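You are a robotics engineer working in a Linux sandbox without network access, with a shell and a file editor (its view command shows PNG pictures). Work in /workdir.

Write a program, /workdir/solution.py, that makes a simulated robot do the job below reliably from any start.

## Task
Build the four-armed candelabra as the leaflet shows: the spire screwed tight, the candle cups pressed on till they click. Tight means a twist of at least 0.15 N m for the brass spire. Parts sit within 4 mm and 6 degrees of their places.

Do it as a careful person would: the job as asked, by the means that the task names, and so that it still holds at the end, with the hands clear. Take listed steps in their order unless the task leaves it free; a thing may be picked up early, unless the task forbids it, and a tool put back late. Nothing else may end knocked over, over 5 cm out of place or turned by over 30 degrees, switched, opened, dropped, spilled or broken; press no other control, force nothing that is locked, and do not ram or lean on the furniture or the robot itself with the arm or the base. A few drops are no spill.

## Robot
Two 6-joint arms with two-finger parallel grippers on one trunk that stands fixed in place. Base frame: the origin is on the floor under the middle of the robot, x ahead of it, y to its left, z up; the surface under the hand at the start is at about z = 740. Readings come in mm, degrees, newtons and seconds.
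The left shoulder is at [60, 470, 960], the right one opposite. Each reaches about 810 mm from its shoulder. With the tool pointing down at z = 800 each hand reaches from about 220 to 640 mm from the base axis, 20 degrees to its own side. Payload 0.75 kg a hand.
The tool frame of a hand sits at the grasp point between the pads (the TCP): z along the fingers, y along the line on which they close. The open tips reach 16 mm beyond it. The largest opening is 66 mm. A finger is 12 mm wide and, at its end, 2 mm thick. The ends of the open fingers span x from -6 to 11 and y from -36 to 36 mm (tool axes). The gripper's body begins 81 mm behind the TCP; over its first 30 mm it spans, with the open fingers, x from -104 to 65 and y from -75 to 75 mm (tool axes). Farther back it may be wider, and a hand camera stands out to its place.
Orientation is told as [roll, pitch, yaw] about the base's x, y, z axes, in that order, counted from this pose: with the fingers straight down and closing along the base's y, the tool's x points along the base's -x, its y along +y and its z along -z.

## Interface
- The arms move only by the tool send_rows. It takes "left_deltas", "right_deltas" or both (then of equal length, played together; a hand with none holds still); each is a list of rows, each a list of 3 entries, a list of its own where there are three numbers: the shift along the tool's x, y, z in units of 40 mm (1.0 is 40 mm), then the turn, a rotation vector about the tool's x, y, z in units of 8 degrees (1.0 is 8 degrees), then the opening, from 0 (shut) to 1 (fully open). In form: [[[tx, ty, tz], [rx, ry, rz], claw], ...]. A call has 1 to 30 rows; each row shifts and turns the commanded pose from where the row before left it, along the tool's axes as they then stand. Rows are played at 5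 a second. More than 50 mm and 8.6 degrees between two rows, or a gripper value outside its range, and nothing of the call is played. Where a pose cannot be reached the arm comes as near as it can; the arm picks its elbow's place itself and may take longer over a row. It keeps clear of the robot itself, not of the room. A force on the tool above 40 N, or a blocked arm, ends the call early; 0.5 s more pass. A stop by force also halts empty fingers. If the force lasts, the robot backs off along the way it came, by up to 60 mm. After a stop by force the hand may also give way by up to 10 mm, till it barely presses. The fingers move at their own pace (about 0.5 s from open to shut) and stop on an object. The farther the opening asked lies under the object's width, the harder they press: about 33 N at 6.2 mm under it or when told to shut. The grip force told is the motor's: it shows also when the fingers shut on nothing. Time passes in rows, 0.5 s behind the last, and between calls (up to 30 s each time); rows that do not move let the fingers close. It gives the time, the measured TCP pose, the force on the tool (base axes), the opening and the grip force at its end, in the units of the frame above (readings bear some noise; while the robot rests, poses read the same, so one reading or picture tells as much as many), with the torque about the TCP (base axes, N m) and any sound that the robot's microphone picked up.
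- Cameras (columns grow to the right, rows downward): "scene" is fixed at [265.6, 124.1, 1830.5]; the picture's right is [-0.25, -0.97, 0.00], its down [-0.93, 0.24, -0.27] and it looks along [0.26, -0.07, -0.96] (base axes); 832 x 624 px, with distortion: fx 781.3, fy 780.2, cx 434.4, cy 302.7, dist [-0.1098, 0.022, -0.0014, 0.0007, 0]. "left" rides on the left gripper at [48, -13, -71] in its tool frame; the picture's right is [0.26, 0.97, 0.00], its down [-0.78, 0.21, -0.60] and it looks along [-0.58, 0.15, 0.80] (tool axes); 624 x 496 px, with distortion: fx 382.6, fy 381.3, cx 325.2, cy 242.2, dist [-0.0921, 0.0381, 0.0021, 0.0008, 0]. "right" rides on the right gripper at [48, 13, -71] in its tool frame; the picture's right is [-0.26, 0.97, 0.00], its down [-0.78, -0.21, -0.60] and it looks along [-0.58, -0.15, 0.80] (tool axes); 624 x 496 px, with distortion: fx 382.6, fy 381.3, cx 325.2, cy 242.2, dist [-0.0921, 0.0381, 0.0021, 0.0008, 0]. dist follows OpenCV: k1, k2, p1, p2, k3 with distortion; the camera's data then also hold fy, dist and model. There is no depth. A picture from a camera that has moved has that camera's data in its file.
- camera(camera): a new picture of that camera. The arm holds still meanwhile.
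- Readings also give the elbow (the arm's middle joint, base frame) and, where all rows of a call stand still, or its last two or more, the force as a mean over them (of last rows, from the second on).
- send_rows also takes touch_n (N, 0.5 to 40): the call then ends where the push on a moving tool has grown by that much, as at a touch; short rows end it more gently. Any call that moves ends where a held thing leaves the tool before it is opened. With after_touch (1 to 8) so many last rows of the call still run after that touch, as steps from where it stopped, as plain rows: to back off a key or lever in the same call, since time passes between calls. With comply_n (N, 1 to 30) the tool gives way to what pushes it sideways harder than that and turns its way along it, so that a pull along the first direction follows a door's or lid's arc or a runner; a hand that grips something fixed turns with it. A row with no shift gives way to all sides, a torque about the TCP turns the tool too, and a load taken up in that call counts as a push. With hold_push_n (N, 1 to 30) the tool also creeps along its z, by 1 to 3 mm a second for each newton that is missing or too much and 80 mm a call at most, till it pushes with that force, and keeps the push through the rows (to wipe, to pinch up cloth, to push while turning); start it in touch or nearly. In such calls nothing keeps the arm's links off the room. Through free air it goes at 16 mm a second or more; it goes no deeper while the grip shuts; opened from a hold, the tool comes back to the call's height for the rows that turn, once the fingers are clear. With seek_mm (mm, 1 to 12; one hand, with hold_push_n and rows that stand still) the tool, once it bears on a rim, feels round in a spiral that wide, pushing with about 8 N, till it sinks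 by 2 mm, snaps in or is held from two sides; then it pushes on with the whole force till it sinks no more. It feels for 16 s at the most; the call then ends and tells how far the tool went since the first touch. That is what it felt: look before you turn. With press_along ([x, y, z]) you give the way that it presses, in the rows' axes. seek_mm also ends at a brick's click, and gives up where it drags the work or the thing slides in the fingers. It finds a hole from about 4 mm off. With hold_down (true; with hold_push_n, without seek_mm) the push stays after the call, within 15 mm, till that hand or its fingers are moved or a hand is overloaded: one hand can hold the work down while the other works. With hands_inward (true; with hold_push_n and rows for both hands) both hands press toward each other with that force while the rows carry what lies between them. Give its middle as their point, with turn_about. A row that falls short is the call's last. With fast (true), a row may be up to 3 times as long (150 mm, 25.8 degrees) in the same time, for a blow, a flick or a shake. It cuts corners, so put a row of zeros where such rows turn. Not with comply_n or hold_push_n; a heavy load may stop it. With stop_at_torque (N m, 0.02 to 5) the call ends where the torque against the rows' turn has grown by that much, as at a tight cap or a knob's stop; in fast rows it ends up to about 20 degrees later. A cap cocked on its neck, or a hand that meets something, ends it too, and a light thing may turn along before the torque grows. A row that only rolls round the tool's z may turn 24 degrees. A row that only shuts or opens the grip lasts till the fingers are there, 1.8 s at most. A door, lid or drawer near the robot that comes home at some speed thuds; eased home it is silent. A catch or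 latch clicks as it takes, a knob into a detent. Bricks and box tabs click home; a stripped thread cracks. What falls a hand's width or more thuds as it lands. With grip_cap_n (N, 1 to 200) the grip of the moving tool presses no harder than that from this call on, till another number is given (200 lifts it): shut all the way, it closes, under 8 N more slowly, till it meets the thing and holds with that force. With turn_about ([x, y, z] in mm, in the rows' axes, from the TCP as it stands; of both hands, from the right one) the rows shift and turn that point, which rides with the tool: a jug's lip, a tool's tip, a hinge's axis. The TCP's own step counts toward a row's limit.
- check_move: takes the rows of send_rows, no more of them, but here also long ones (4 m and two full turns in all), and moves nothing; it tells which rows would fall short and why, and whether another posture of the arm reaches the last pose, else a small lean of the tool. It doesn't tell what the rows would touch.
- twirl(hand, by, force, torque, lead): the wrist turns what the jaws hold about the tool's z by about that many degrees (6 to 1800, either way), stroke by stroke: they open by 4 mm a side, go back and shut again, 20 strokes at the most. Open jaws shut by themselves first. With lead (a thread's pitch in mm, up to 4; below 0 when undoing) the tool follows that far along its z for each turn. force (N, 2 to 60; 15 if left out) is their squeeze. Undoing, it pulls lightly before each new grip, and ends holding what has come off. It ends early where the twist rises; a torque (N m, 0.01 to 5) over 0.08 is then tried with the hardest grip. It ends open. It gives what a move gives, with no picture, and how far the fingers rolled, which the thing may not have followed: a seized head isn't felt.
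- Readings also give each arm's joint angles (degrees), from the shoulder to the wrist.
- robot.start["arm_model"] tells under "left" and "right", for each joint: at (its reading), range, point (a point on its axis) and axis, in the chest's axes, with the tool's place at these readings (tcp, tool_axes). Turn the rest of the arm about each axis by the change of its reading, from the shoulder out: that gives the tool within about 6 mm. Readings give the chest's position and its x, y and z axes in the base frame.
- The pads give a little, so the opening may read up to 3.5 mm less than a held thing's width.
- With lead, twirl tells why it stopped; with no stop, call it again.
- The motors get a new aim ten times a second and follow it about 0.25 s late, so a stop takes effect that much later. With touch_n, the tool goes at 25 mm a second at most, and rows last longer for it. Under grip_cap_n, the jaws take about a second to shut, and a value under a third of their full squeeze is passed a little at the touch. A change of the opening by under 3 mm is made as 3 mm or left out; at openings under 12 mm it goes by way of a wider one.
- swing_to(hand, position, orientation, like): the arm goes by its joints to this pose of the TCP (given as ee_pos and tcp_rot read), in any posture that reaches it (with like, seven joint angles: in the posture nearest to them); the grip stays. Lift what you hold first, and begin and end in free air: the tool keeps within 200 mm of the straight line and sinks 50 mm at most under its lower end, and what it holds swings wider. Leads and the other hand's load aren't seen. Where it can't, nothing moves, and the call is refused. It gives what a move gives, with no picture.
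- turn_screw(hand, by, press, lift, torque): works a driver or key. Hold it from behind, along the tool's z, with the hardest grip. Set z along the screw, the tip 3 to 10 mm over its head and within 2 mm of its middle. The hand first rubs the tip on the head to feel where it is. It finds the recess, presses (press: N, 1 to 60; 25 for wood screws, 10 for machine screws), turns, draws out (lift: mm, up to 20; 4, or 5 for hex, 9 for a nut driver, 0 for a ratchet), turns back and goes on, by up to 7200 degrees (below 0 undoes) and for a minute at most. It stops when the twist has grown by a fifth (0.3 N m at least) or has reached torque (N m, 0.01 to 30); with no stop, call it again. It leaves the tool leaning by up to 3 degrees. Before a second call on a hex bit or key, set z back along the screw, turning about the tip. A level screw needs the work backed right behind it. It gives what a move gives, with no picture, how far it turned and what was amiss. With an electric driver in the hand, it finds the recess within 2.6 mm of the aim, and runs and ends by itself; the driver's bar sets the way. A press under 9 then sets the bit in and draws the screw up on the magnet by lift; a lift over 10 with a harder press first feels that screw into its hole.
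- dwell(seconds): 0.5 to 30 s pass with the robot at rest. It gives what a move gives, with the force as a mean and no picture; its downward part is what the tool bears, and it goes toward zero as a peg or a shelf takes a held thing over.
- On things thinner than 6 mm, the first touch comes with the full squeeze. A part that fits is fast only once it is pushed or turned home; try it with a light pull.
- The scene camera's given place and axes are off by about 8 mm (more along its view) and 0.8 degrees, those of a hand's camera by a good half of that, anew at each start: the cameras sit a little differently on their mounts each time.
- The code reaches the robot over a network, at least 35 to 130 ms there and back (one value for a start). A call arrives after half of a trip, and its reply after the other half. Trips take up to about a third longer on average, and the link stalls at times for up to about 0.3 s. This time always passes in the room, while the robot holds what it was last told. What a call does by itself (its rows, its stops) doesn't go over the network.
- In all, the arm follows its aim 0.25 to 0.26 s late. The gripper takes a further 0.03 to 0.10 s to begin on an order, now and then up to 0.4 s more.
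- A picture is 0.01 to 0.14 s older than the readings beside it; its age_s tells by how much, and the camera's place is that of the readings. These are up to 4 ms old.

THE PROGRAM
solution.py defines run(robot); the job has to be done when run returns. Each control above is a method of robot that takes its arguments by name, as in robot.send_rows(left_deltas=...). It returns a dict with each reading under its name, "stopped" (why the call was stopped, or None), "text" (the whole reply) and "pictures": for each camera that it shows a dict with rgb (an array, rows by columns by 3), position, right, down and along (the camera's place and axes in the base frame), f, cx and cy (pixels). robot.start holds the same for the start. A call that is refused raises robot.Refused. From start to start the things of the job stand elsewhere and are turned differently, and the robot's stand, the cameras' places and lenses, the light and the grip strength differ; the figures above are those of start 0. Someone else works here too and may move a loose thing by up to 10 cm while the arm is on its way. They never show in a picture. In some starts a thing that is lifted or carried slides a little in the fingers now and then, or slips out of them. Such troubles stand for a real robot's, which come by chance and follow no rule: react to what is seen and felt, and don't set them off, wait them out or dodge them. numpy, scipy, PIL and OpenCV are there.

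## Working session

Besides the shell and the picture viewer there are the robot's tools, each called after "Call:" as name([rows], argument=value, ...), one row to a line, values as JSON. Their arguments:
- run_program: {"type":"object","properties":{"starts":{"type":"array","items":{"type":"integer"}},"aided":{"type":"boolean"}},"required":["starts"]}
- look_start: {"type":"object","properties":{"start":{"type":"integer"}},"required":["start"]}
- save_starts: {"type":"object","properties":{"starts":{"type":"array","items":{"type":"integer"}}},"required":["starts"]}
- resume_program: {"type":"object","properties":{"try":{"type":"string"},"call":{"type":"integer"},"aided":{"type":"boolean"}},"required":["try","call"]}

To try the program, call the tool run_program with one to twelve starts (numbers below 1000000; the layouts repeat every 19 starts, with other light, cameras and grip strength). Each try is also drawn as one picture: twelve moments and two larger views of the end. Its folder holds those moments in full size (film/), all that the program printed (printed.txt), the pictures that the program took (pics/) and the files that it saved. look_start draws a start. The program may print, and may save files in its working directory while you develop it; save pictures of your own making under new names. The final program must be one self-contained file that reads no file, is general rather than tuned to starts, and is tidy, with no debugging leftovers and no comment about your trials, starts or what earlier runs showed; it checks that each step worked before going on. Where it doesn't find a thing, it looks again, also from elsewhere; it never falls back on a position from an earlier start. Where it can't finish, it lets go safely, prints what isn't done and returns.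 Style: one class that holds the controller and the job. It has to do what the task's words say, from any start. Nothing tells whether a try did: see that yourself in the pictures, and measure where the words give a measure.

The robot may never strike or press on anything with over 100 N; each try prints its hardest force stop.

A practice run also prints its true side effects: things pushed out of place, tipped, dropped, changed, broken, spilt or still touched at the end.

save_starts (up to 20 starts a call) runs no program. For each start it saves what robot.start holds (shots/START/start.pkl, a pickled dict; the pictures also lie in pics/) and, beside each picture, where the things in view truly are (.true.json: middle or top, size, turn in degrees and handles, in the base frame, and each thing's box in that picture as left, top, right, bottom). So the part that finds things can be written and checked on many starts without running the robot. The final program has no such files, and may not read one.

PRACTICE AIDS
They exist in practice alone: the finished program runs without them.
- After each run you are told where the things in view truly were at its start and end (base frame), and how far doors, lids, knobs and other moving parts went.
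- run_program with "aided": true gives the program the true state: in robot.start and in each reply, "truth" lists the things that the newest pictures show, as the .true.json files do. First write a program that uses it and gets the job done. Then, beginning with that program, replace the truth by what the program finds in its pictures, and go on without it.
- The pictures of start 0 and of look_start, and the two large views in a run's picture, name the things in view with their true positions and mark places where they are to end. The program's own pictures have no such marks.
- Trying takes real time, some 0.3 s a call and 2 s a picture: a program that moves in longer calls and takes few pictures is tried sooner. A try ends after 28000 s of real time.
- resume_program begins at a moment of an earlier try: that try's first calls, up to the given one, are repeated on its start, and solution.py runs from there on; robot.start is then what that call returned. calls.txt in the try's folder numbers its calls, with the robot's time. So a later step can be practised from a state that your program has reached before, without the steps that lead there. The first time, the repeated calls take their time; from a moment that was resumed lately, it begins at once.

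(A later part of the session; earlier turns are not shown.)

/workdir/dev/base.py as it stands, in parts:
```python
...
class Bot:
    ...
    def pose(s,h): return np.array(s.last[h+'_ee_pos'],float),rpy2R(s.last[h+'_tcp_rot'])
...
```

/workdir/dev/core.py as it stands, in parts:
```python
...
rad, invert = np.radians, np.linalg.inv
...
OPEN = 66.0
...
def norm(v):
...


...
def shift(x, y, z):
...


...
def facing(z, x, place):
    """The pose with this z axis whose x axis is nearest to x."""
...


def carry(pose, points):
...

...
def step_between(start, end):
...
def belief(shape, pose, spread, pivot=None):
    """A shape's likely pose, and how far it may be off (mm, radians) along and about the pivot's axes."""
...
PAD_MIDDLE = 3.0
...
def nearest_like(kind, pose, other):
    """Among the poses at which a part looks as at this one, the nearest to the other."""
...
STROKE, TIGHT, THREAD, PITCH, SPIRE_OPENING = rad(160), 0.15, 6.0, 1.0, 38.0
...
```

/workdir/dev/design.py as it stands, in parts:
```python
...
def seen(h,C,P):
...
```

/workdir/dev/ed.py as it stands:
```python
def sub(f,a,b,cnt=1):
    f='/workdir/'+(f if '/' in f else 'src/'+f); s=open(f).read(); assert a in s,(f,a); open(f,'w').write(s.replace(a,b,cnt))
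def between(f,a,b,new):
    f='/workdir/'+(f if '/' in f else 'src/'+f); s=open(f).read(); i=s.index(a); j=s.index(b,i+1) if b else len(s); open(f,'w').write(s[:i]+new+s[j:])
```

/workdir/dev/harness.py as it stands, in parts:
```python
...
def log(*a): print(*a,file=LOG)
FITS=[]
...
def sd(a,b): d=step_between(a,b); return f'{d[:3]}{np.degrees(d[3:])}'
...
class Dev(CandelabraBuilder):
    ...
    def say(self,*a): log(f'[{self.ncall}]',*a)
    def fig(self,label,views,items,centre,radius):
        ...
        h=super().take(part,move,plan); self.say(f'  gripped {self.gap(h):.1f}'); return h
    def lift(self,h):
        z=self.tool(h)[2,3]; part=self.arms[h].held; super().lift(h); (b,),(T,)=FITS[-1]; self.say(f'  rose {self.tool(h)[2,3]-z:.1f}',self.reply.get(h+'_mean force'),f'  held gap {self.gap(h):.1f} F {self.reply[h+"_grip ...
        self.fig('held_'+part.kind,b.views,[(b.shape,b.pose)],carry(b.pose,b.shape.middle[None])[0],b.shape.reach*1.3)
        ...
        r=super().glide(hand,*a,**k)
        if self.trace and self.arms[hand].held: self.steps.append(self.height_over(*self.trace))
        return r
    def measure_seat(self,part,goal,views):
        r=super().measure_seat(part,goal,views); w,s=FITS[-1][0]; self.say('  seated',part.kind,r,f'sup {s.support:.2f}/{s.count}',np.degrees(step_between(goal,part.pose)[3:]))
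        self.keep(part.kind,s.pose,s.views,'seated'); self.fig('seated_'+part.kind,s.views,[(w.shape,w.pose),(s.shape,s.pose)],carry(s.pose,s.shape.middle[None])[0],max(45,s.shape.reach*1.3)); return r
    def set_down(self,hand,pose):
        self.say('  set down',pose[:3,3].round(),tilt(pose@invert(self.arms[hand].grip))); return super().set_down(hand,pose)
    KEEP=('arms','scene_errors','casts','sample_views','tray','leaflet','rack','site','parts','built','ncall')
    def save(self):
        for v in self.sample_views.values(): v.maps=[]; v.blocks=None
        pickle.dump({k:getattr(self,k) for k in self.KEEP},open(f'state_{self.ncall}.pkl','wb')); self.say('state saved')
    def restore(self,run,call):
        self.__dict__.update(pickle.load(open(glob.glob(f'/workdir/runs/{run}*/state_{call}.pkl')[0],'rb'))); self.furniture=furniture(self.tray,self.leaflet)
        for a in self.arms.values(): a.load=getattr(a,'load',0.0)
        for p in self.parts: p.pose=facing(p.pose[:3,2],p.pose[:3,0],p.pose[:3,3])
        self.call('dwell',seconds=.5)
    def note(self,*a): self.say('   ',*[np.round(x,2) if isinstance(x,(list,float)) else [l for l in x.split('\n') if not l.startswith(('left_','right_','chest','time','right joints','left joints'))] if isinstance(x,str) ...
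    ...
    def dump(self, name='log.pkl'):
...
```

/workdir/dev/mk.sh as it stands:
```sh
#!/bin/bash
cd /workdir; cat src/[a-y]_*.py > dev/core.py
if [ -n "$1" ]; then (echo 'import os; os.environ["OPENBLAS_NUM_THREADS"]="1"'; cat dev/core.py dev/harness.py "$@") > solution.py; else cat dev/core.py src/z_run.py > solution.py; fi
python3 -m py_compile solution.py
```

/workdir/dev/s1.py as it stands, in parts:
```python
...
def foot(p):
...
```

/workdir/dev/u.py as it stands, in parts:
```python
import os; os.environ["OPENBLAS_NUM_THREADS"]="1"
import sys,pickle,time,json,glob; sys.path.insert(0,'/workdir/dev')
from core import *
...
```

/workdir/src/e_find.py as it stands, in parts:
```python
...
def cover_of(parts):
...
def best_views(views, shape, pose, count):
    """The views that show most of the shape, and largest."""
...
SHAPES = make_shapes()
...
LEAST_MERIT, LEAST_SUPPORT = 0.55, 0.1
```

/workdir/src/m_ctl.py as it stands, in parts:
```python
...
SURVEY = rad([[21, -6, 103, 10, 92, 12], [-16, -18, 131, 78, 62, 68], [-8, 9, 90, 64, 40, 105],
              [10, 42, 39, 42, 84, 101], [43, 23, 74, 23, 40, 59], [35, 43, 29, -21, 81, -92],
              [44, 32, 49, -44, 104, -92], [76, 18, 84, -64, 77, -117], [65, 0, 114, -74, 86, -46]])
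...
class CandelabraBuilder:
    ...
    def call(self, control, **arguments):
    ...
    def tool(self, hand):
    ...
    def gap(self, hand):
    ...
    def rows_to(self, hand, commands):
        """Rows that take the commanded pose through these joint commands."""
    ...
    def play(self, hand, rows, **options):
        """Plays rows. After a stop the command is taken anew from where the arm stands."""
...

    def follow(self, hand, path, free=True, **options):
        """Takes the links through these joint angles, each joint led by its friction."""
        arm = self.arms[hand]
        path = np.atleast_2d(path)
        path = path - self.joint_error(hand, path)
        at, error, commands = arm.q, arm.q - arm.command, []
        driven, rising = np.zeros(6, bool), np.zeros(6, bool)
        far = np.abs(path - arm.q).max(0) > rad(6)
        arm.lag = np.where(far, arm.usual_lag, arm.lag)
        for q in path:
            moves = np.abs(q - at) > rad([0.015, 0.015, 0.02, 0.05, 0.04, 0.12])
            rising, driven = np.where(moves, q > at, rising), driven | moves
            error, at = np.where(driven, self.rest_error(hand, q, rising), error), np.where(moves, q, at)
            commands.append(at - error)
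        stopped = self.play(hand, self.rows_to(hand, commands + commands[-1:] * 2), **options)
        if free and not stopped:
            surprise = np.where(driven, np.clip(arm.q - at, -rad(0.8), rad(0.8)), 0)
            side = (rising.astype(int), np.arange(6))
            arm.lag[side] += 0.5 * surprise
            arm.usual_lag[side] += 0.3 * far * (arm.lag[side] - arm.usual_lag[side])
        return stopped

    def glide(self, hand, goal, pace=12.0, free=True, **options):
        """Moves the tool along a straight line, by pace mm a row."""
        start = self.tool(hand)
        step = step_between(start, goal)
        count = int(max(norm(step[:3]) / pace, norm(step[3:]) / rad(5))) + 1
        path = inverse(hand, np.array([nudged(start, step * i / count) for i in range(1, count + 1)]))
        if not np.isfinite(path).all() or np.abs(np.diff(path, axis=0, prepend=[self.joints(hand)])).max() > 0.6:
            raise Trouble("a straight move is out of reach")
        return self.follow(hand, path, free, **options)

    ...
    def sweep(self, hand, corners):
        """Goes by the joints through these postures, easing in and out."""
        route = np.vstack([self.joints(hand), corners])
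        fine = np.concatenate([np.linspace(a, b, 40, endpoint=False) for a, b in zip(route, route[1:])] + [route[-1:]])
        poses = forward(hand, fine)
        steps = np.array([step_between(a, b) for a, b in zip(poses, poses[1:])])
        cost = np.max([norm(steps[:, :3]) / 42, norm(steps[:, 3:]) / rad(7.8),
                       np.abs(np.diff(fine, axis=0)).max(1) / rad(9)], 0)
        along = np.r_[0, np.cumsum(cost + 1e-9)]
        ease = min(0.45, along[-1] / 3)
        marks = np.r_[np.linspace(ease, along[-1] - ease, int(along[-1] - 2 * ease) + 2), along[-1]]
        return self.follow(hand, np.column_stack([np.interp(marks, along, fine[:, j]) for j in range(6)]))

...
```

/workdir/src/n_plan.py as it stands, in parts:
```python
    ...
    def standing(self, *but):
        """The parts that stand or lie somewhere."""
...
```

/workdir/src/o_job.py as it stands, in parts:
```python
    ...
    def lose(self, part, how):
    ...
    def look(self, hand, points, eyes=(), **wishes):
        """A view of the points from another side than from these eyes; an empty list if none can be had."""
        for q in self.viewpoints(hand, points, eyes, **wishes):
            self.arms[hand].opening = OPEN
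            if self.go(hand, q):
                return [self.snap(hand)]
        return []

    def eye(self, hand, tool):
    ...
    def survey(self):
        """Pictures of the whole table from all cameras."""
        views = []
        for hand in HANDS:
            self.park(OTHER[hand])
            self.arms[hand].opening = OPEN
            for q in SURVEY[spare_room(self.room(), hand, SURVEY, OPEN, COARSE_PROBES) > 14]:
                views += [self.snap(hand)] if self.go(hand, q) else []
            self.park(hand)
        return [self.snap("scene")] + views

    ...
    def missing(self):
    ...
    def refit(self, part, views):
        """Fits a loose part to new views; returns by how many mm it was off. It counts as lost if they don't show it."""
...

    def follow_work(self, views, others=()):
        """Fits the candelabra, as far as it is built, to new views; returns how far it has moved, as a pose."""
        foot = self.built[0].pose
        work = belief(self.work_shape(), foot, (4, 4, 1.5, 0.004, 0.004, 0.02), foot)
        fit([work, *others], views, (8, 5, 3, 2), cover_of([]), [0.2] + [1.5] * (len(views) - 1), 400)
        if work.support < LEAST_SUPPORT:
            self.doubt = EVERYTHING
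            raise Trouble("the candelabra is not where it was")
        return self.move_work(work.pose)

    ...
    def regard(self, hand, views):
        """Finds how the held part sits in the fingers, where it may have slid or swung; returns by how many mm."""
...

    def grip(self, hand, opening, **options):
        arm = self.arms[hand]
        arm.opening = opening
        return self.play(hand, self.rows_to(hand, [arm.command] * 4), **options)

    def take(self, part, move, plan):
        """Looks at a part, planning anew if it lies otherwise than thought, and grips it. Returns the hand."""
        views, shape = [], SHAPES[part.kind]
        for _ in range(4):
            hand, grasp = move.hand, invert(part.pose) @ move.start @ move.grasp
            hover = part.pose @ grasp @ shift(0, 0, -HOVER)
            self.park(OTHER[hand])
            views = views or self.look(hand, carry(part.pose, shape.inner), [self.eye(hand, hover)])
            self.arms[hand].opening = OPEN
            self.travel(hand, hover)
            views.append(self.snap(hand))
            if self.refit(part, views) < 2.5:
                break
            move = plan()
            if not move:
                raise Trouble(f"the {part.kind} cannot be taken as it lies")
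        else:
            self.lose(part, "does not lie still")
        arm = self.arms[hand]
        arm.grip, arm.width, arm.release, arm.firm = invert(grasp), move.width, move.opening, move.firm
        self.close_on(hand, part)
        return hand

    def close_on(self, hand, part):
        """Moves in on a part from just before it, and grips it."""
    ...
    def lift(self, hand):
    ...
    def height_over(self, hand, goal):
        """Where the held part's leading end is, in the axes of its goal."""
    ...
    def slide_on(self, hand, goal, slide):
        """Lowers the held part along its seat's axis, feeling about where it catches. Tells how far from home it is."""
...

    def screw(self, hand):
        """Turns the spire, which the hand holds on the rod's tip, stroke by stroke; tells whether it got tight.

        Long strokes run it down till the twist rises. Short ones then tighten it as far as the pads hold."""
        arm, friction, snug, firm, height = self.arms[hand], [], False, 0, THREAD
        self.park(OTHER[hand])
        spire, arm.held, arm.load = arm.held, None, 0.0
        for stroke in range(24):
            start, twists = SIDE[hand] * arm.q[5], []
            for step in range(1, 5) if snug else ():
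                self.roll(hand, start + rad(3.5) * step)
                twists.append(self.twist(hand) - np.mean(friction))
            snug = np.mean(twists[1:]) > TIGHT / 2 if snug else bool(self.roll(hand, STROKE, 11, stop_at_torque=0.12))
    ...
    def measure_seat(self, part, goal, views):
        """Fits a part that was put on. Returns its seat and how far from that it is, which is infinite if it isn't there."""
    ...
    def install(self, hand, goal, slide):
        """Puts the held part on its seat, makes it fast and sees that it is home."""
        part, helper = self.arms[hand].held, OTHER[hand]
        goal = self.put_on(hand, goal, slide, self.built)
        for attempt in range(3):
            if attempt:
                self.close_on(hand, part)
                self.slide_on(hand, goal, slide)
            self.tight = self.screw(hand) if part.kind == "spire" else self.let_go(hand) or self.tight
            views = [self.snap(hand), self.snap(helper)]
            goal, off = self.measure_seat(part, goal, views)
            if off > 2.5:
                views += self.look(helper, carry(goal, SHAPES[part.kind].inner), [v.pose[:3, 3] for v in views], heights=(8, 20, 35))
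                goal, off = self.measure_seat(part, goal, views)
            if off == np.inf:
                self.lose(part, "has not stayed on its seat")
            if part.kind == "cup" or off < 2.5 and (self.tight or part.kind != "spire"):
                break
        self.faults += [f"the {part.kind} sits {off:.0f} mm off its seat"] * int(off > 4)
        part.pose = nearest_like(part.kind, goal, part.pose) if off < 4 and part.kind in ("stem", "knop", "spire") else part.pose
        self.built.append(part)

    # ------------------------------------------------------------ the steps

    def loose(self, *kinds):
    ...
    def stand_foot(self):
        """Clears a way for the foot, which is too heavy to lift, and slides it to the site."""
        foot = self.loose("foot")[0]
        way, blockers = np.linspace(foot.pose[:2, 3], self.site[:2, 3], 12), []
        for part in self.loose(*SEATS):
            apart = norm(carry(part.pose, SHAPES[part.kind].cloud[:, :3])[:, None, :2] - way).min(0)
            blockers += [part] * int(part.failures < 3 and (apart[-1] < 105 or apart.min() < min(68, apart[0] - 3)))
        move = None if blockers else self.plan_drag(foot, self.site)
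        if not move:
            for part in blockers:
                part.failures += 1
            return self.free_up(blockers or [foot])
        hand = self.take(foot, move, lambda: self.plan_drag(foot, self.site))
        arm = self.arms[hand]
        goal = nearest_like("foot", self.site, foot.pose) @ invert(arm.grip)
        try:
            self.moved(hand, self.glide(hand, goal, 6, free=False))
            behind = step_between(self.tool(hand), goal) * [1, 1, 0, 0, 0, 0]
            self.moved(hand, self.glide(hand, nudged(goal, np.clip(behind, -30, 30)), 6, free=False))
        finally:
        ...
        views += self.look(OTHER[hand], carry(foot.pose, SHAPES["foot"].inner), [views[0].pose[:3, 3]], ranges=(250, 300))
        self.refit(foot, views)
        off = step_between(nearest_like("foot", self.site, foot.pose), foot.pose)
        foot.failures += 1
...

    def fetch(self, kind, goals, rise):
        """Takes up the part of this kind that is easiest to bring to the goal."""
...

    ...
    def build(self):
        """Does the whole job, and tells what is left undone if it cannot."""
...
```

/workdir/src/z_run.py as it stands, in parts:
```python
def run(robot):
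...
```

```bash
cd /workdir && python3 - <<'EOF'
import sys; sys.path.insert(0,'/workdir/dev')
from ed import *
sub('m_ctl.py','''    def follow(self, hand, path, free=True, **options):
        """Takes the links through these joint angles, each joint led by its friction."""''','''    def follow(self, hand, path, free=True, opening=None):
        """Takes the links through these joint angles, each joint led by its friction, and the fingers then to the opening."""''')
sub('m_ctl.py','''        stopped = self.play(hand, self.rows_to(hand, commands + commands[-1:] * 2), **options)
''','''        rows = self.rows_to(hand, commands)
        arm.opening = opening or arm.opening
        stopped = self.play(hand, rows + self.rows_to(hand, commands[-1:] * 2))
''')
sub('m_ctl.py','def glide(self, hand, goal, pace=12.0, free=True, **options):','def glide(self, hand, goal, pace=12.0, free=True):')
sub('m_ctl.py','return self.follow(hand, path, free, **options)','return self.follow(hand, path, free)')
sub('m_ctl.py','''        return self.follow(hand, np.column_stack([np.interp(marks, along, fine[:, j]) for j in range(6)]))''','''        path = np.column_stack([np.interp(marks, along, fine[:, j]) for j in range(6)])
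        return self.follow(hand, path, opening=None if self.arms[hand].held else OPEN)''')
sub('m_ctl.py','"""Goes by the joints through these postures, easing in and out."""','"""Goes by the joints through these postures, easing in and out. An empty hand opens at the end."""')
sub('o_job.py','''            self.arms[hand].opening = OPEN
            if self.go''','''            if self.go''')
sub('o_job.py','''            self.arms[hand].opening = OPEN
            for q in SURVEY''','''            for q in SURVEY''')
sub('o_job.py','''            self.arms[hand].opening = OPEN
            self.travel''','''            self.travel''')
sub('o_job.py','''    def grip(self, hand, opening, **options):''','''    def grip(self, hand, opening):''')
sub('o_job.py','''[arm.command] * 4), **options)''','''[arm.command] * 4))''')
sub('o_job.py','''            if attempt:
                self.close_on(hand, part)
                self.slide_on(hand, goal, slide)
            self.tight = self.screw(hand) if part.kind == "spire" else self.let_go(hand) or self.tight
''','''            if attempt:
                self.close_on(hand, part)
            if part.kind == "spire":
                self.tight = self.screw(hand, np.clip(self.height_over(hand, goal)[2], 0, THREAD))
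            else:
                if attempt:
                    self.slide_on(hand, goal, slide)
                self.let_go(hand)
''')
sub('o_job.py','''            if off == np.inf:
                self.lose(part, "has not stayed on its seat")
            if part.kind == "cup" or off < 2.5 and (self.tight or part.kind != "spire"):
                break
        self.faults += [f"the {part.kind} sits {off:.0f} mm off its seat"] * int(off > 4)
        part.pose = nearest_like(part.kind, goal, part.pose) if off < 4 and part.kind in ("stem", "knop", "spire") else part.pose
''','''            if part.kind == "cup" or off < 2.5 and (self.tight or part.kind != "spire"):
                break
            if off == np.inf:
                self.lose(part, "has not stayed on its seat")
        else:
            self.faults += [f"the {part.kind} sits {off:.0f} mm off its seat"] * int(off > 4)
        part.pose = part.pose if SHAPES[part.kind].folds else goal
''')
sub('o_job.py','def screw(self, hand):','def screw(self, hand, height):')
sub('o_job.py','arm, friction, snug, firm, height = self.arms[hand], [], False, 0, THREAD','arm, friction, snug, firm = self.arms[hand], [], False, 0')
between('o_job.py','''        self.refit(foot, views)
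        off =''','    def fetch(','''        seen = fit([belief(SHAPES["foot"], foot.pose, (8, 8, 5, 0.1, 0.1, 0.02), foot.pose)], views, (14, 9, 5, 3, 2),
                   cover_of(self.standing(foot)), [0.2] + [1.5] * (len(views) - 1), 400)
        if seen.support < LEAST_SUPPORT:
            self.lose(foot, "is not where it was left")
        foot.pose, foot.failures = seen.pose, foot.failures + 1
        off = step_between(nearest_like("foot", self.site, foot.pose), foot.pose)
        if norm(off[3:5]) < rad(3) and (norm(off[:2]) < 18 and abs(off[5]) < rad(15) or foot.failures > 3):
            foot.pose = facing(self.site[:3, 2], foot.pose[:3, 0], foot.pose[:3, 3])
            self.built.append(foot)

''')
# harness
between('dev/harness.py','    def lift(self,h):','    def follow_work','''    def regard(self,h,views):
        a=self.arms[h]; g=a.grip; global fit; f=fit; sup=[]
        def spy(*x,**k): r=f(*x,**k); sup.append(r); return r
        fit=spy
        try: r=super().regard(h,views)
        finally: fit=f
        b=[s for s in sup if s.pose is a.held.pose][0]; P=shift(PAD_MIDDLE,0,8)
        self.say(f'  held {a.held.kind} gap {self.gap(h):.1f} moved {r:.1f} sup {sup[0].support:.2f}/{sup[0].count} max {max(s.support for s in sup):.2f}','' if b is sup[0] else f'SWITCH {b.support:.2f}/{b.count}',sd(P,a.grip@invert(g)@P))
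        if len(views)==1 or r>4: self.fig('held_'+a.held.kind,b.views,[(b.shape,b.pose)],carry(b.pose,b.shape.middle[None])[0],b.shape.reach*1.3)
        return r
    def push(self,h,F):
        r=super().push(h,F); self.say(f'   push {norm(F):.0f}',self.tool(h)[:3,3],self.reply.get(h+'_mean force'),self.gap(h)); return r
    def search(self,views,*a):
        before=[(p,p.sure) for p in self.parts]; t=time.process_time(); r=super().search(views,*a)
        new=[p for p in self.parts if p.sure and not any(p is q and s for q,s in before)]
        self.say('search',len(views),a[:1],f'{time.process_time()-t:.0f}s',*[f'{p.kind}{p.pose[:3,3].round().astype(int)}' for p in new],'missing',{k:c for k,c in self.missing().items() if c})
        if len(new)<6:
            for p in new: sh=SHAPES[p.kind]; self.fig('found_'+p.kind,best_views(views,sh,p.pose,3),[(sh,p.pose)],carry(p.pose,sh.middle[None])[0],sh.reach*1.6)
        return r
    def attempt(self,step,*a):
        try: step(*a)
        except (Trouble,ValueError,self.robot.Refused) as t:
            self.say('TROUBLE',t,'|',' '.join(f.name for f in traceback.extract_tb(t.__traceback__)[1:]))
            if not isinstance(t,Trouble): log(traceback.format_exc())
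        if self.site is not None: self.save()
        if self.stop_when(self): raise SystemExit
    stop_when=staticmethod(lambda b:False)
    def stand_foot(self):
        try: super().stand_foot()
        finally:
            f=[p for p in self.parts if p.kind=='foot'][0]; self.say('foot',sd(nearest_like('foot',self.site,f.pose),f.pose),len(self.built),*[f'sup {x[0][0].support:.2f} {sd(np.eye(4),x[0][0].motion)}' for x in FITS[-1:]])
    def let_go(self,h):
        self.say(f'  let go gap {self.gap(h):.1f}'); super().let_go(h)
''')
sub('dev/harness.py','''        r=super().measure_seat(part,goal,views); w,s=FITS[-1][0]; self.say('  seated',part.kind,r,f'sup {s.support:.2f}/{s.count}',np.degrees(step_between(goal,part.pose)[3:]))''','''        r=super().measure_seat(part,goal,views); w,s=FITS[-2][0]; s=max([s,FITS[-1][0][0]],key=lambda b:b.support); self.say('  SEATED',part.kind,f'{r[1]:.1f} sup {s.support:.2f}/{s.count}',sd(nearest_like(part.kind,r[0],part.pose),part.pose))''')
sub('dev/harness.py',"'built','ncall')","'built','ncall','doubt','clicks','tight','faults')")
sub('dev/harness.py',"; self.say('state saved')","")
sub('dev/harness.py',"        self.call('dwell',seconds=.5)","        self.call('dwell',seconds=.5)")
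sub('dev/harness.py',"for v in self.sample_views.values(): v.maps=[]; v.blocks=None\n        pickle.dump({k:getattr(self,k) for k in self.KEEP}","small={}\n        for c,v in self.sample_views.items(): w=small[c]=copy(v); w.maps=[]; w.blocks=None; w.rgb=np.broadcast_to(np.uint8(0),v.rgb.shape).copy()[:,:,:0]\n        pickle.dump({k:getattr(self,k) for k in self.KEEP}|dict(sample_views=small)")
open('/workdir/dev/harness.py','a').write('''
def drive(robot,prepare=None,stop=None,sets=False):
    b=Dev(robot)
    if sets: b.sets=[]
    if stop: b.stop_when=stop
    try:
        if prepare: prepare(b)
        b.build()
    except SystemExit: pass
    except Exception: log(traceback.format_exc())
    finally: b.say(f'END built {len(b.built)} faults {b.faults} t={time.time()-b.t0:.0f} cpu={time.process_time():.0f}'); b.dump()
''')
open('/workdir/dev/full.py','w').write('def run(robot): drive(robot)\n')
EOF
bash dev/mk.sh dev/full.py; df -h /workdir | tail -1; du -sh runs
```

```text
/dev/vda        252G  3.5G   78G   5% /
1.6G	runs
```

Call:
run_program(starts=[3,4,9,12], aided=true)

```text
start 3: the program ran to its end; ended at 3032 s after 1670 calls; force stops 0; side effects: none; picture: runs/029_start3/film.png
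truly, at the start (base frame, mm): candelabra foot middle [481.0, -72.0, 845.0], turned 119.0 degrees; baluster stem middle [484.0, 359.0, 773.0], turned 86.0 degrees; four-way hub middle [623.0, 227.0, 772.0], turned 99.0 degrees; copper knop middle [549.0, 145.0, 769.0], turned -1.0 degrees; scroll arm middle [466.0, 308.0, 794.0], turned -178.0 degrees; drip pan middle [450.0, -208.0, 765.0], turned -88.0 degrees; scroll arm middle [588.0, 330.0, 760.0], turned 19.0 degrees; drip pan middle [453.0, -298.0, 765.0], turned -88.0 degrees; scroll arm middle [389.0, 224.0, 757.0], turned 98.0 degrees; drip pan middle [535.0, -205.0, 765.0], turned -88.0 degrees; scroll arm middle [390.0, 71.0, 755.0], turned -5.0 degrees; drip pan middle [538.0, -295.0, 765.0], turned -88.0 degrees; brass spire middle [536.0, 60.0, 762.0], turned 100.0 degrees; candle cup middle [676.0, -138.0, 752.0], turned 5.0 degrees; candle cup middle [640.0, -55.0, 765.0], turned 175.0 degrees; candle cup middle [626.0, -313.0, 765.0], turned 11.0 degrees
truly, at the end (base frame, mm): candelabra foot middle [320.0, 5.0, 833.0], turned 88.0 degrees; baluster stem middle [320.0, 5.0, 807.0], turned 50.0 degrees; four-way hub middle [321.0, 5.0, 860.0], turned 89.0 degrees; copper knop middle [321.0, 5.0, 897.0], turned -36.0 degrees; scroll arm middle [319.0, -61.0, 875.0], turned -91.0 degrees; drip pan middle [422.0, 2.0, 893.0], turned -162.0 degrees; scroll arm middle [255.0, 7.0, 875.0], turned 179.0 degrees; drip pan middle [219.0, 8.0, 893.0], turned -147.0 degrees; scroll arm middle [322.0, 71.0, 875.0], turned 89.0 degrees; drip pan middle [318.0, -96.0, 893.0], turned -79.0 degrees; scroll arm middle [387.0, 4.0, 875.0], turned -1.0 degrees; drip pan middle [323.0, 107.0, 893.0], turned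 39.0 degrees; brass spire middle [320.0, 5.0, 943.0], turned -145.0 degrees; candle cup middle [334.0, -299.0, 759.0], turned -39.0 degrees; candle cup middle [219.0, 8.0, 917.0], turned -48.0 degrees; candle cup middle [323.0, 107.0, 917.0], turned 161.0 degrees
Not done: 1 x cup not built in

start 4: the program ran to its end; ended at 1482 s after 839 calls; force stops 0; side effects: none; picture: runs/029_start4/film.png
truly, at the start (base frame, mm): candelabra foot middle [389.0, 35.0, 842.0], turned 48.0 degrees; baluster stem middle [611.0, 316.0, 785.0], turned -90.0 degrees; four-way hub middle [606.0, 231.0, 772.0], turned -45.0 degrees; copper knop middle [599.0, 139.0, 769.0], turned 81.0 degrees; scroll arm middle [477.0, 429.0, 748.0], turned -24.0 degrees; drip pan middle [451.0, -194.0, 765.0], turned -90.0 degrees; scroll arm middle [483.0, 271.0, 794.0], turned -180.0 degrees; drip pan middle [451.0, -284.0, 765.0], turned -90.0 degrees; scroll arm middle [483.0, 221.0, 794.0], turned -180.0 degrees; drip pan middle [536.0, -194.0, 765.0], turned -90.0 degrees; scroll arm middle [403.0, -129.0, 755.0], turned 34.0 degrees; drip pan middle [536.0, -284.0, 765.0], turned -90.0 degrees; brass spire middle [570.0, 59.0, 762.0], turned -9.0 degrees; candle cup middle [621.0, 23.0, 765.0], turned 9.0 degrees; candle cup middle [561.0, -18.0, 765.0], turned 51.0 degrees; candle cup middle [660.0, -256.0, 759.0], turned 47.0 degrees
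truly, at the end (base frame, mm): candelabra foot middle [330.0, 15.0, 833.0], turned 87.0 degrees; baluster stem middle [330.0, 14.0, 807.0], turned -131.0 degrees; four-way hub middle [330.0, 15.0, 860.0], turned -91.0 degrees; copper knop middle [330.0, 15.0, 897.0], turned 169.0 degrees; scroll arm middle [264.0, 16.0, 875.0], turned 179.0 degrees; drip pan middle [451.0, -194.0, 765.0], turned -90.0 degrees; scroll arm middle [329.0, -51.0, 875.0], turned -91.0 degrees; drip pan middle [451.0, -284.0, 765.0], turned -90.0 degrees; scroll arm middle [396.0, 14.0, 876.0], turned -1.0 degrees; drip pan middle [536.0, -194.0, 765.0], turned -90.0 degrees; scroll arm middle [338.0, -299.0, 748.0], turned 105.0 degrees; drip pan middle [536.0, -284.0, 765.0], turned -90.0 degrees; brass spire middle [330.0, 15.0, 943.0], turned 168.0 degrees; candle cup middle [621.0, 24.0, 765.0], turned 9.0 degrees; candle cup middle [560.0, -18.0, 765.0], turned 51.0 degrees; candle cup middle [660.0, -256.0, 759.0], turned 52.0 degrees
Not done: 1 x arm not built in; 4 x pan not built in; 4 x cup not built in

start 9: the program ran to its end; ended at 2353 s after 1176 calls; force stops 0; side effects: none; picture: runs/029_start9/film.png
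truly, at the start (base frame, mm): candelabra foot middle [455.0, -37.0, 845.0], turned -7.0 degrees; baluster stem middle [593.0, 330.0, 785.0], turned -124.0 degrees; four-way hub middle [606.0, 231.0, 772.0], turned -45.0 degrees; copper knop middle [618.0, 107.0, 769.0], turned -44.0 degrees; scroll arm middle [452.0, 343.0, 757.0], turned -70.0 degrees; drip pan middle [451.0, -194.0, 765.0], turned -90.0 degrees; scroll arm middle [388.0, 248.0, 778.0], turned -8.0 degrees; drip pan middle [451.0, -284.0, 765.0], turned -90.0 degrees; scroll arm middle [446.0, 106.0, 760.0], turned 162.0 degrees; drip pan middle [536.0, -194.0, 765.0], turned -90.0 degrees; scroll arm middle [483.0, 171.0, 794.0], turned 180.0 degrees; drip pan middle [536.0, -284.0, 765.0], turned -90.0 degrees; brass spire middle [591.0, 61.0, 762.0], turned -135.0 degrees; candle cup middle [627.0, -184.0, 765.0], turned -3.0 degrees; candle cup middle [598.0, -74.0, 765.0], turned 59.0 degrees; candle cup middle [646.0, -390.0, 753.0], turned -165.0 degrees
truly, at the end (base frame, mm): candelabra foot middle [333.0, 26.0, 833.0], turned -6.0 degrees; baluster stem middle [333.0, 25.0, 807.0], turned -166.0 degrees; four-way hub middle [333.0, 26.0, 860.0], turned -93.0 degrees; copper knop middle [333.0, 26.0, 897.0], turned -115.0 degrees; scroll arm middle [267.0, 30.0, 875.0], turned 177.0 degrees; drip pan middle [447.0, -194.0, 765.0], turned -89.0 degrees; scroll arm middle [399.0, 22.0, 875.0], turned -3.0 degrees; drip pan middle [449.0, -284.0, 765.0], turned -89.0 degrees; scroll arm middle [488.0, 323.0, 796.0], turned 179.0 degrees; drip pan middle [532.0, -192.0, 765.0], turned -89.0 degrees; scroll arm middle [329.0, -40.0, 875.0], turned -93.0 degrees; drip pan middle [533.0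, -282.0, 765.0], turned -89.0 degrees; brass spire middle [333.0, 26.0, 943.0], turned 98.0 degrees; candle cup middle [623.0, -181.0, 764.0], turned -23.0 degrees; candle cup middle [592.0, -72.0, 765.0], turned 54.0 degrees; candle cup middle [646.0, -390.0, 753.0], turned -165.0 degrees
Not done: 1 x arm not built in; 4 x pan not built in; 4 x cup not built in

start 12: the program ran to its end; ended at 6295 s after 2270 calls; force stops 1, the hardest at 40 N; side effects: none; picture: runs/029_start12/film.png
truly, at the start (base frame, mm): candelabra foot middle [436.0, 34.0, 845.0], turned 74.0 degrees; baluster stem middle [423.0, 419.0, 759.0], turned -6.0 degrees; four-way hub middle [606.0, 231.0, 772.0], turned -45.0 degrees; copper knop middle [635.0, 29.0, 769.0], turned -121.0 degrees; scroll arm middle [414.0, 307.0, 757.0], turned -25.0 degrees; drip pan middle [451.0, -194.0, 765.0], turned -90.0 degrees; scroll arm middle [578.0, 342.0, 755.0], turned 76.0 degrees; drip pan middle [451.0, -284.0, 765.0], turned -90.0 degrees; scroll arm middle [483.0, 221.0, 794.0], turned -180.0 degrees; drip pan middle [536.0, -194.0, 765.0], turned -90.0 degrees; scroll arm middle [483.0, 171.0, 794.0], turned -180.0 degrees; drip pan middle [536.0, -284.0, 765.0], turned -90.0 degrees; brass spire middle [580.0, 93.0, 762.0], turned -132.0 degrees; candle cup middle [562.0, 34.0, 765.0], turned -104.0 degrees; candle cup middle [541.0, -126.0, 765.0], turned 82.0 degrees; candle cup middle [611.0, -312.0, 765.0], turned -73.0 degrees
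truly, at the end (base frame, mm): candelabra foot middle [317.0, -21.0, 833.0], turned 71.0 degrees; baluster stem middle [317.0, -21.0, 807.0], turned 116.0 degrees; four-way hub middle [317.0, -21.0, 860.0], turned -109.0 degrees; copper knop middle [317.0, -21.0, 897.0], turned 26.0 degrees; scroll arm middle [414.0, 307.0, 757.0], turned -25.0 degrees; drip pan middle [451.0, -194.0, 765.0], turned -90.0 degrees; scroll arm middle [578.0, 342.0, 755.0], turned 76.0 degrees; drip pan middle [451.0, -284.0, 765.0], turned -90.0 degrees; scroll arm middle [483.0, 221.0, 794.0], turned -180.0 degrees; drip pan middle [536.0, -194.0, 765.0], turned -90.0 degrees; scroll arm middle [483.0, 171.0, 794.0], turned -180.0 degrees; drip pan middle [536.0, -284.0, 765.0], turned -90.0 degrees; brass spire middle [317.0, -21.0, 944.0], turned -112.0 degrees; candle cup middle [562.0, 34.0, 765.0], turned -104.0 degrees; candle cup middle [541.0, -126.0, 765.0], turned 82.0 degrees; candle cup middle [611.0, -312.0, 765.0], turned -73.0 degrees
Not done: 1 x spire not built in; 4 x arm not built in; 4 x pan not built in; 4 x cup not built in; the spire is not tight
```

```bash
cd /workdir; cat > dev/sum.sh <<'EOF'
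#!/bin/bash
for p in "$@"; do for d in /workdir/runs/$p*; do echo "== $(basename $d)"; grep -E "TROUBLE|Traceback|Error|END|STOP|SOUND (thud|crack)|search|SWITCH" $d/log.txt | cut -c1-${W:-190} | head -${N:-30}; done; done
EOF
chmod +x dev/sum.sh; dev/sum.sh 029 030 031 032
```

```text
== 029_start12
[41] search 19 (0.7,) 20s knop[633  29 751] foot[434  34 751] arm[554 308 761] arm[382 330 752] pan[ 534 -193  758] hub[603 229 749] pan[ 450 -284  758] pan[ 535 -283  758] spire[605  87 764
[56] search 26 (0.62,) 11s cup[ 722 -346  746] missing {}
[303] TROUBLE the candelabra is not where it was | advance install screw follow_work follow_work
[334] search 15 (0.7,) 7s missing {'spire': np.int64(1)}
[349] search 22 (0.62,) 10s missing {'spire': np.int64(1)}
[364] search 29 (0.55,) 10s missing {'spire': np.int64(1)}
[379] search 36 () 13s missing {'spire': np.int64(1)}
[410] search 15 (0.7,) 7s missing {'spire': 1}
[425] search 22 (0.62,) 10s missing {'spire': 1}
[440] search 29 (0.55,) 11s missing {'spire': 1}
[455] search 36 () 12s missing {'spire': 1}
[486] search 15 (0.7,) 9s missing {'spire': 1}
[501] search 22 (0.62,) 10s missing {'spire': 1}
[516] search 29 (0.55,) 10s missing {'spire': 1}
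[519]    STOP send_rows stopped in row 16 (left hand): the force on the tool passed its limit at 40 N (the readings are from after the stop); the commanded pose is now the measured one
[519] TROUBLE the left arm was stopped: stopped in row 16 (left hand): the force on the tool passed its limit at 40 N (the readings are from after the stop); the commanded pose is now the me
[550] search 15 (0.7,) 8s missing {'spire': 1}
[565] search 22 (0.62,) 11s missing {'spire': 1}
[580] search 29 (0.55,) 12s missing {'spire': 1}
[596] search 36 () 13s missing {'spire': 1}
[627] search 15 (0.7,) 9s missing {'spire': 1}
[643] search 22 (0.62,) 11s missing {'spire': 1}
[659] search 29 (0.55,) 12s missing {'spire': 1}
[674] search 36 () 14s missing {'spire': 1}
[705] search 15 (0.7,) 9s missing {'spire': 1}
[720] search 22 (0.62,) 11s missing {'spire': 1}
[736] search 29 (0.55,) 12s missing {'spire': 1}
[751] search 36 () 14s missing {'spire': 1}
[782] search 15 (0.7,) 8s missing {'spire': 1}
[797] search 22 (0.62,) 11s missing {'spire': 1}
== 029_start3
[41] search 19 (0.7,) 18s knop[551 141 753] foot[481 -74 752] cup[624 -66 761] pan[ 449 -210  761] spire[564  46 766] pan[ 535 -208  760] cup[ 670 -124  749] pan[ 452 -300  760] pan[ 537 -29
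[57] TROUBLE the arm may have tipped | advance put_aside lose
[72] search 7 (0.75,) 1s arm[296 294 748] missing {}
[247]    SOUND thud
[265] TROUBLE the spire was missed by the fingers | advance install close_on lose
[281] search 7 (0.75,) 2s spire[371 -65 750] missing {}
[294]   held spire gap 18.4 moved 5.3 sup 0.20/39 max 0.27 SWITCH 0.27/45 [-1.5  0.2  2.1][-0.5  7.1  1.3]
[408]    STOP send_rows stopped in row 30 (right hand): the torque grew by the amount asked; the commanded pose is now the measured one
[593]    STOP send_rows stopped in row 12 (left hand): the held thing left the tool; the commanded pose is now the measured one
[593] TROUBLE the arm has slipped out | advance set_down set_down put_on travel go moved lose
[608] search 7 (0.75,) 1s arm[500 264 795] missing {}
[644] TROUBLE the arm is not where it was | advance fetch take take refit refit lose
[659] search 7 (0.75,) 1s arm[515 287 794] missing {}
[928]   held cup gap 25.5 moved 11.8 sup 0.20/329 max 0.44 SWITCH 0.44/247 [ 3.7  0.3 -5.1][ 0.4 13.4 -2.7]
[928] TROUBLE the cup has shifted in the fingers | advance install put_on sight sight check_grip
[960] TROUBLE a straight move is out of reach | advance install put_on settle glide glide
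[1003] TROUBLE the cup has shifted in the fingers | advance install put_on sight sight check_grip
[1126]    STOP send_rows stopped in row 5 (right hand): the held thing left the tool; the commanded pose is now the measured one
[1126] TROUBLE the cup has slipped out | advance fetch free_up lift moved lose
[1127]    SOUND thud
[1142] search 7 (0.75,) 1s missing {'cup': 1}
[1173] search 15 (0.7,) 5s cup[ 344 -463  752] missing {}
[1184] TROUBLE the cup was missed by the fingers | advance fetch take take close_on lose
[1193] search 4 (0.75,) 1s cup[ 342 -463  749] missing {}
[1227]   held cup gap 14.7 moved 20.2 sup 0.06/229 max 0.10 SWITCH 0.10/264 [ 8.8  1.1 -6.7][ 1.  34.9  4.1]
[1227] TROUBLE the cup has shifted in the fingers | advance install put_on sight sight check_grip
[1231]   held cup gap 14.7 moved 9.0 sup 0.08/190 max 0.13 SWITCH 0.13/268 [ 7.8  0.  -1.8][-1.5 -1.7  0.1]
[1231] TROUBLE the cup has shifted in the fingers | advance install put_on sight sight check_grip
[1235]   held cup gap 14.7 moved 16.5 sup 0.13/266 max 0.37 SWITCH 0.37/315 [ -2.7  -1.  -10.2][ -0.8 -39.9  -2.3]
[1235] TROUBLE the cup has shifted in the fingers | advance install put_on sight sight check_grip
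== 029_start4
[41] search 19 (0.7,) 17s knop[597 137 747] foot[402  35 749] stem[611 314 748] hub[605 229 747] arm[440 434 745] cup[ 642 -273  757] pan[ 530 -286  756] pan[ 531 -196  756] cup[574 -26 756]
[299]    STOP send_rows stopped in row 5 (left hand): the torque grew by the amount asked; the commanded pose is now the measured one
[322]    STOP send_rows stopped in row 3 (left hand): the torque grew by the amount asked; the commanded pose is now the measured one
[512] TROUBLE the arm does not go on | advance install put_on
[839] END built 8 faults ['1 x arm not built in', '4 x pan not built in', '4 x cup not built in'] t=1394 cpu=152
== 029_start9
[41] search 19 (0.7,) 17s foot[447 -38 749] knop[612 106 749] stem[587 330 748] arm[444 381 750] spire[612  53 762] hub[600 230 748] cup[ 521 -410  745] arm[471  83 758] arm[347 253 761] arm
[224] TROUBLE the spire does not go on | advance install put_on
[278]    SOUND thud
[290] TROUBLE a straight move is out of reach | advance install close_on glide glide
[296] TROUBLE the spire is not where it was | advance fetch take take refit refit lose
[311] search 7 (0.75,) 5s missing {'spire': 1}
[342] search 15 (0.7,) 5s spire[244 189 750] missing {}
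[352]   held spire gap 22.6 moved 6.5 sup 0.27/99 max 0.42 SWITCH 0.42/101 [ 3.4 -0.8 -4.6][ 0.2  1.  -3.9]
[498]    STOP send_rows stopped in row 21 (left hand): the torque grew by the amount asked; the commanded pose is now the measured one
[724] TROUBLE the arm is not where it was | advance fetch take take refit refit lose
[739] search 7 (0.75,) 1s arm[501 274 789] missing {}
[749]   held arm gap 12.4 moved 48.9 sup 0.24/90 max 0.31 SWITCH 0.31/87 [-0.8 -0.8 -7.4][ 7.4 29.6 -3.4]
[763]   held arm gap 12.6 moved 46.3 sup 0.14/198 max 0.22 SWITCH 0.22/192 [-10.2  -0.6  -1.1][ -4.5 -36.6  -0.2]
[763] TROUBLE the arm has shifted in the fingers | advance set_down set_down put_on sight sight check_grip
[766] TROUBLE the candelabra is not where it was | advance install put_on sight sight follow_work follow_work
[770]   held arm gap 12.2 moved 54.0 sup 0.06/211 max 0.13 SWITCH 0.13/186 [-9.9 -0.1  2.8][  0.2 -43.2  -2.2]
[770] TROUBLE the arm has shifted in the fingers | advance put_aside set_down set_down put_on sight sight check_grip
[775]    STOP send_rows stopped in row 14 (left hand): the held thing left the tool; the commanded pose is now the measured one
[775] TROUBLE the arm has slipped out | advance put_aside set_down set_down put_on moved lose
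[807] search 15 (0.7,) 7s arm[561 221 757] missing {}
[840]    SOUND thud
[846] TROUBLE the arm has not stayed on its seat | advance install lose
[878] search 15 (0.7,) 7s arm[401 148 757] missing {}
[955]   held arm gap 13.7 moved 15.0 sup 0.17/156 max 0.23 SWITCH 0.23/187 [-3.1 -0.   1. ][ 0.9 10.5  3.7]
[955] TROUBLE the arm has shifted in the fingers | advance install put_on sight sight check_grip
[959] TROUBLE the arm has shifted in the fingers | advance install put_on sight sight check_grip
[963]   held arm gap 13.5 moved 15.4 sup 0.12/199 max 0.26 SWITCH 0.26/199 [ 1.7  0.8 -1.3][ 0.6 13.3  0.6]
[963] TROUBLE the arm has shifted in the fingers | advance install put_on sight sight check_grip
[967] TROUBLE the candelabra is not where it was | advance install put_on sight sight follow_work follow_work
[1030] search 15 (0.7,) 8s arm[518 170 789] missing {}
== 030*
== 031*
== 032*grep: /workdir/runs/030*/log.txt: No such file or directory
grep: /workdir/runs/031*/log.txt: No such file or directory
grep: /workdir/runs/032*/log.txt: No such file or directory
```

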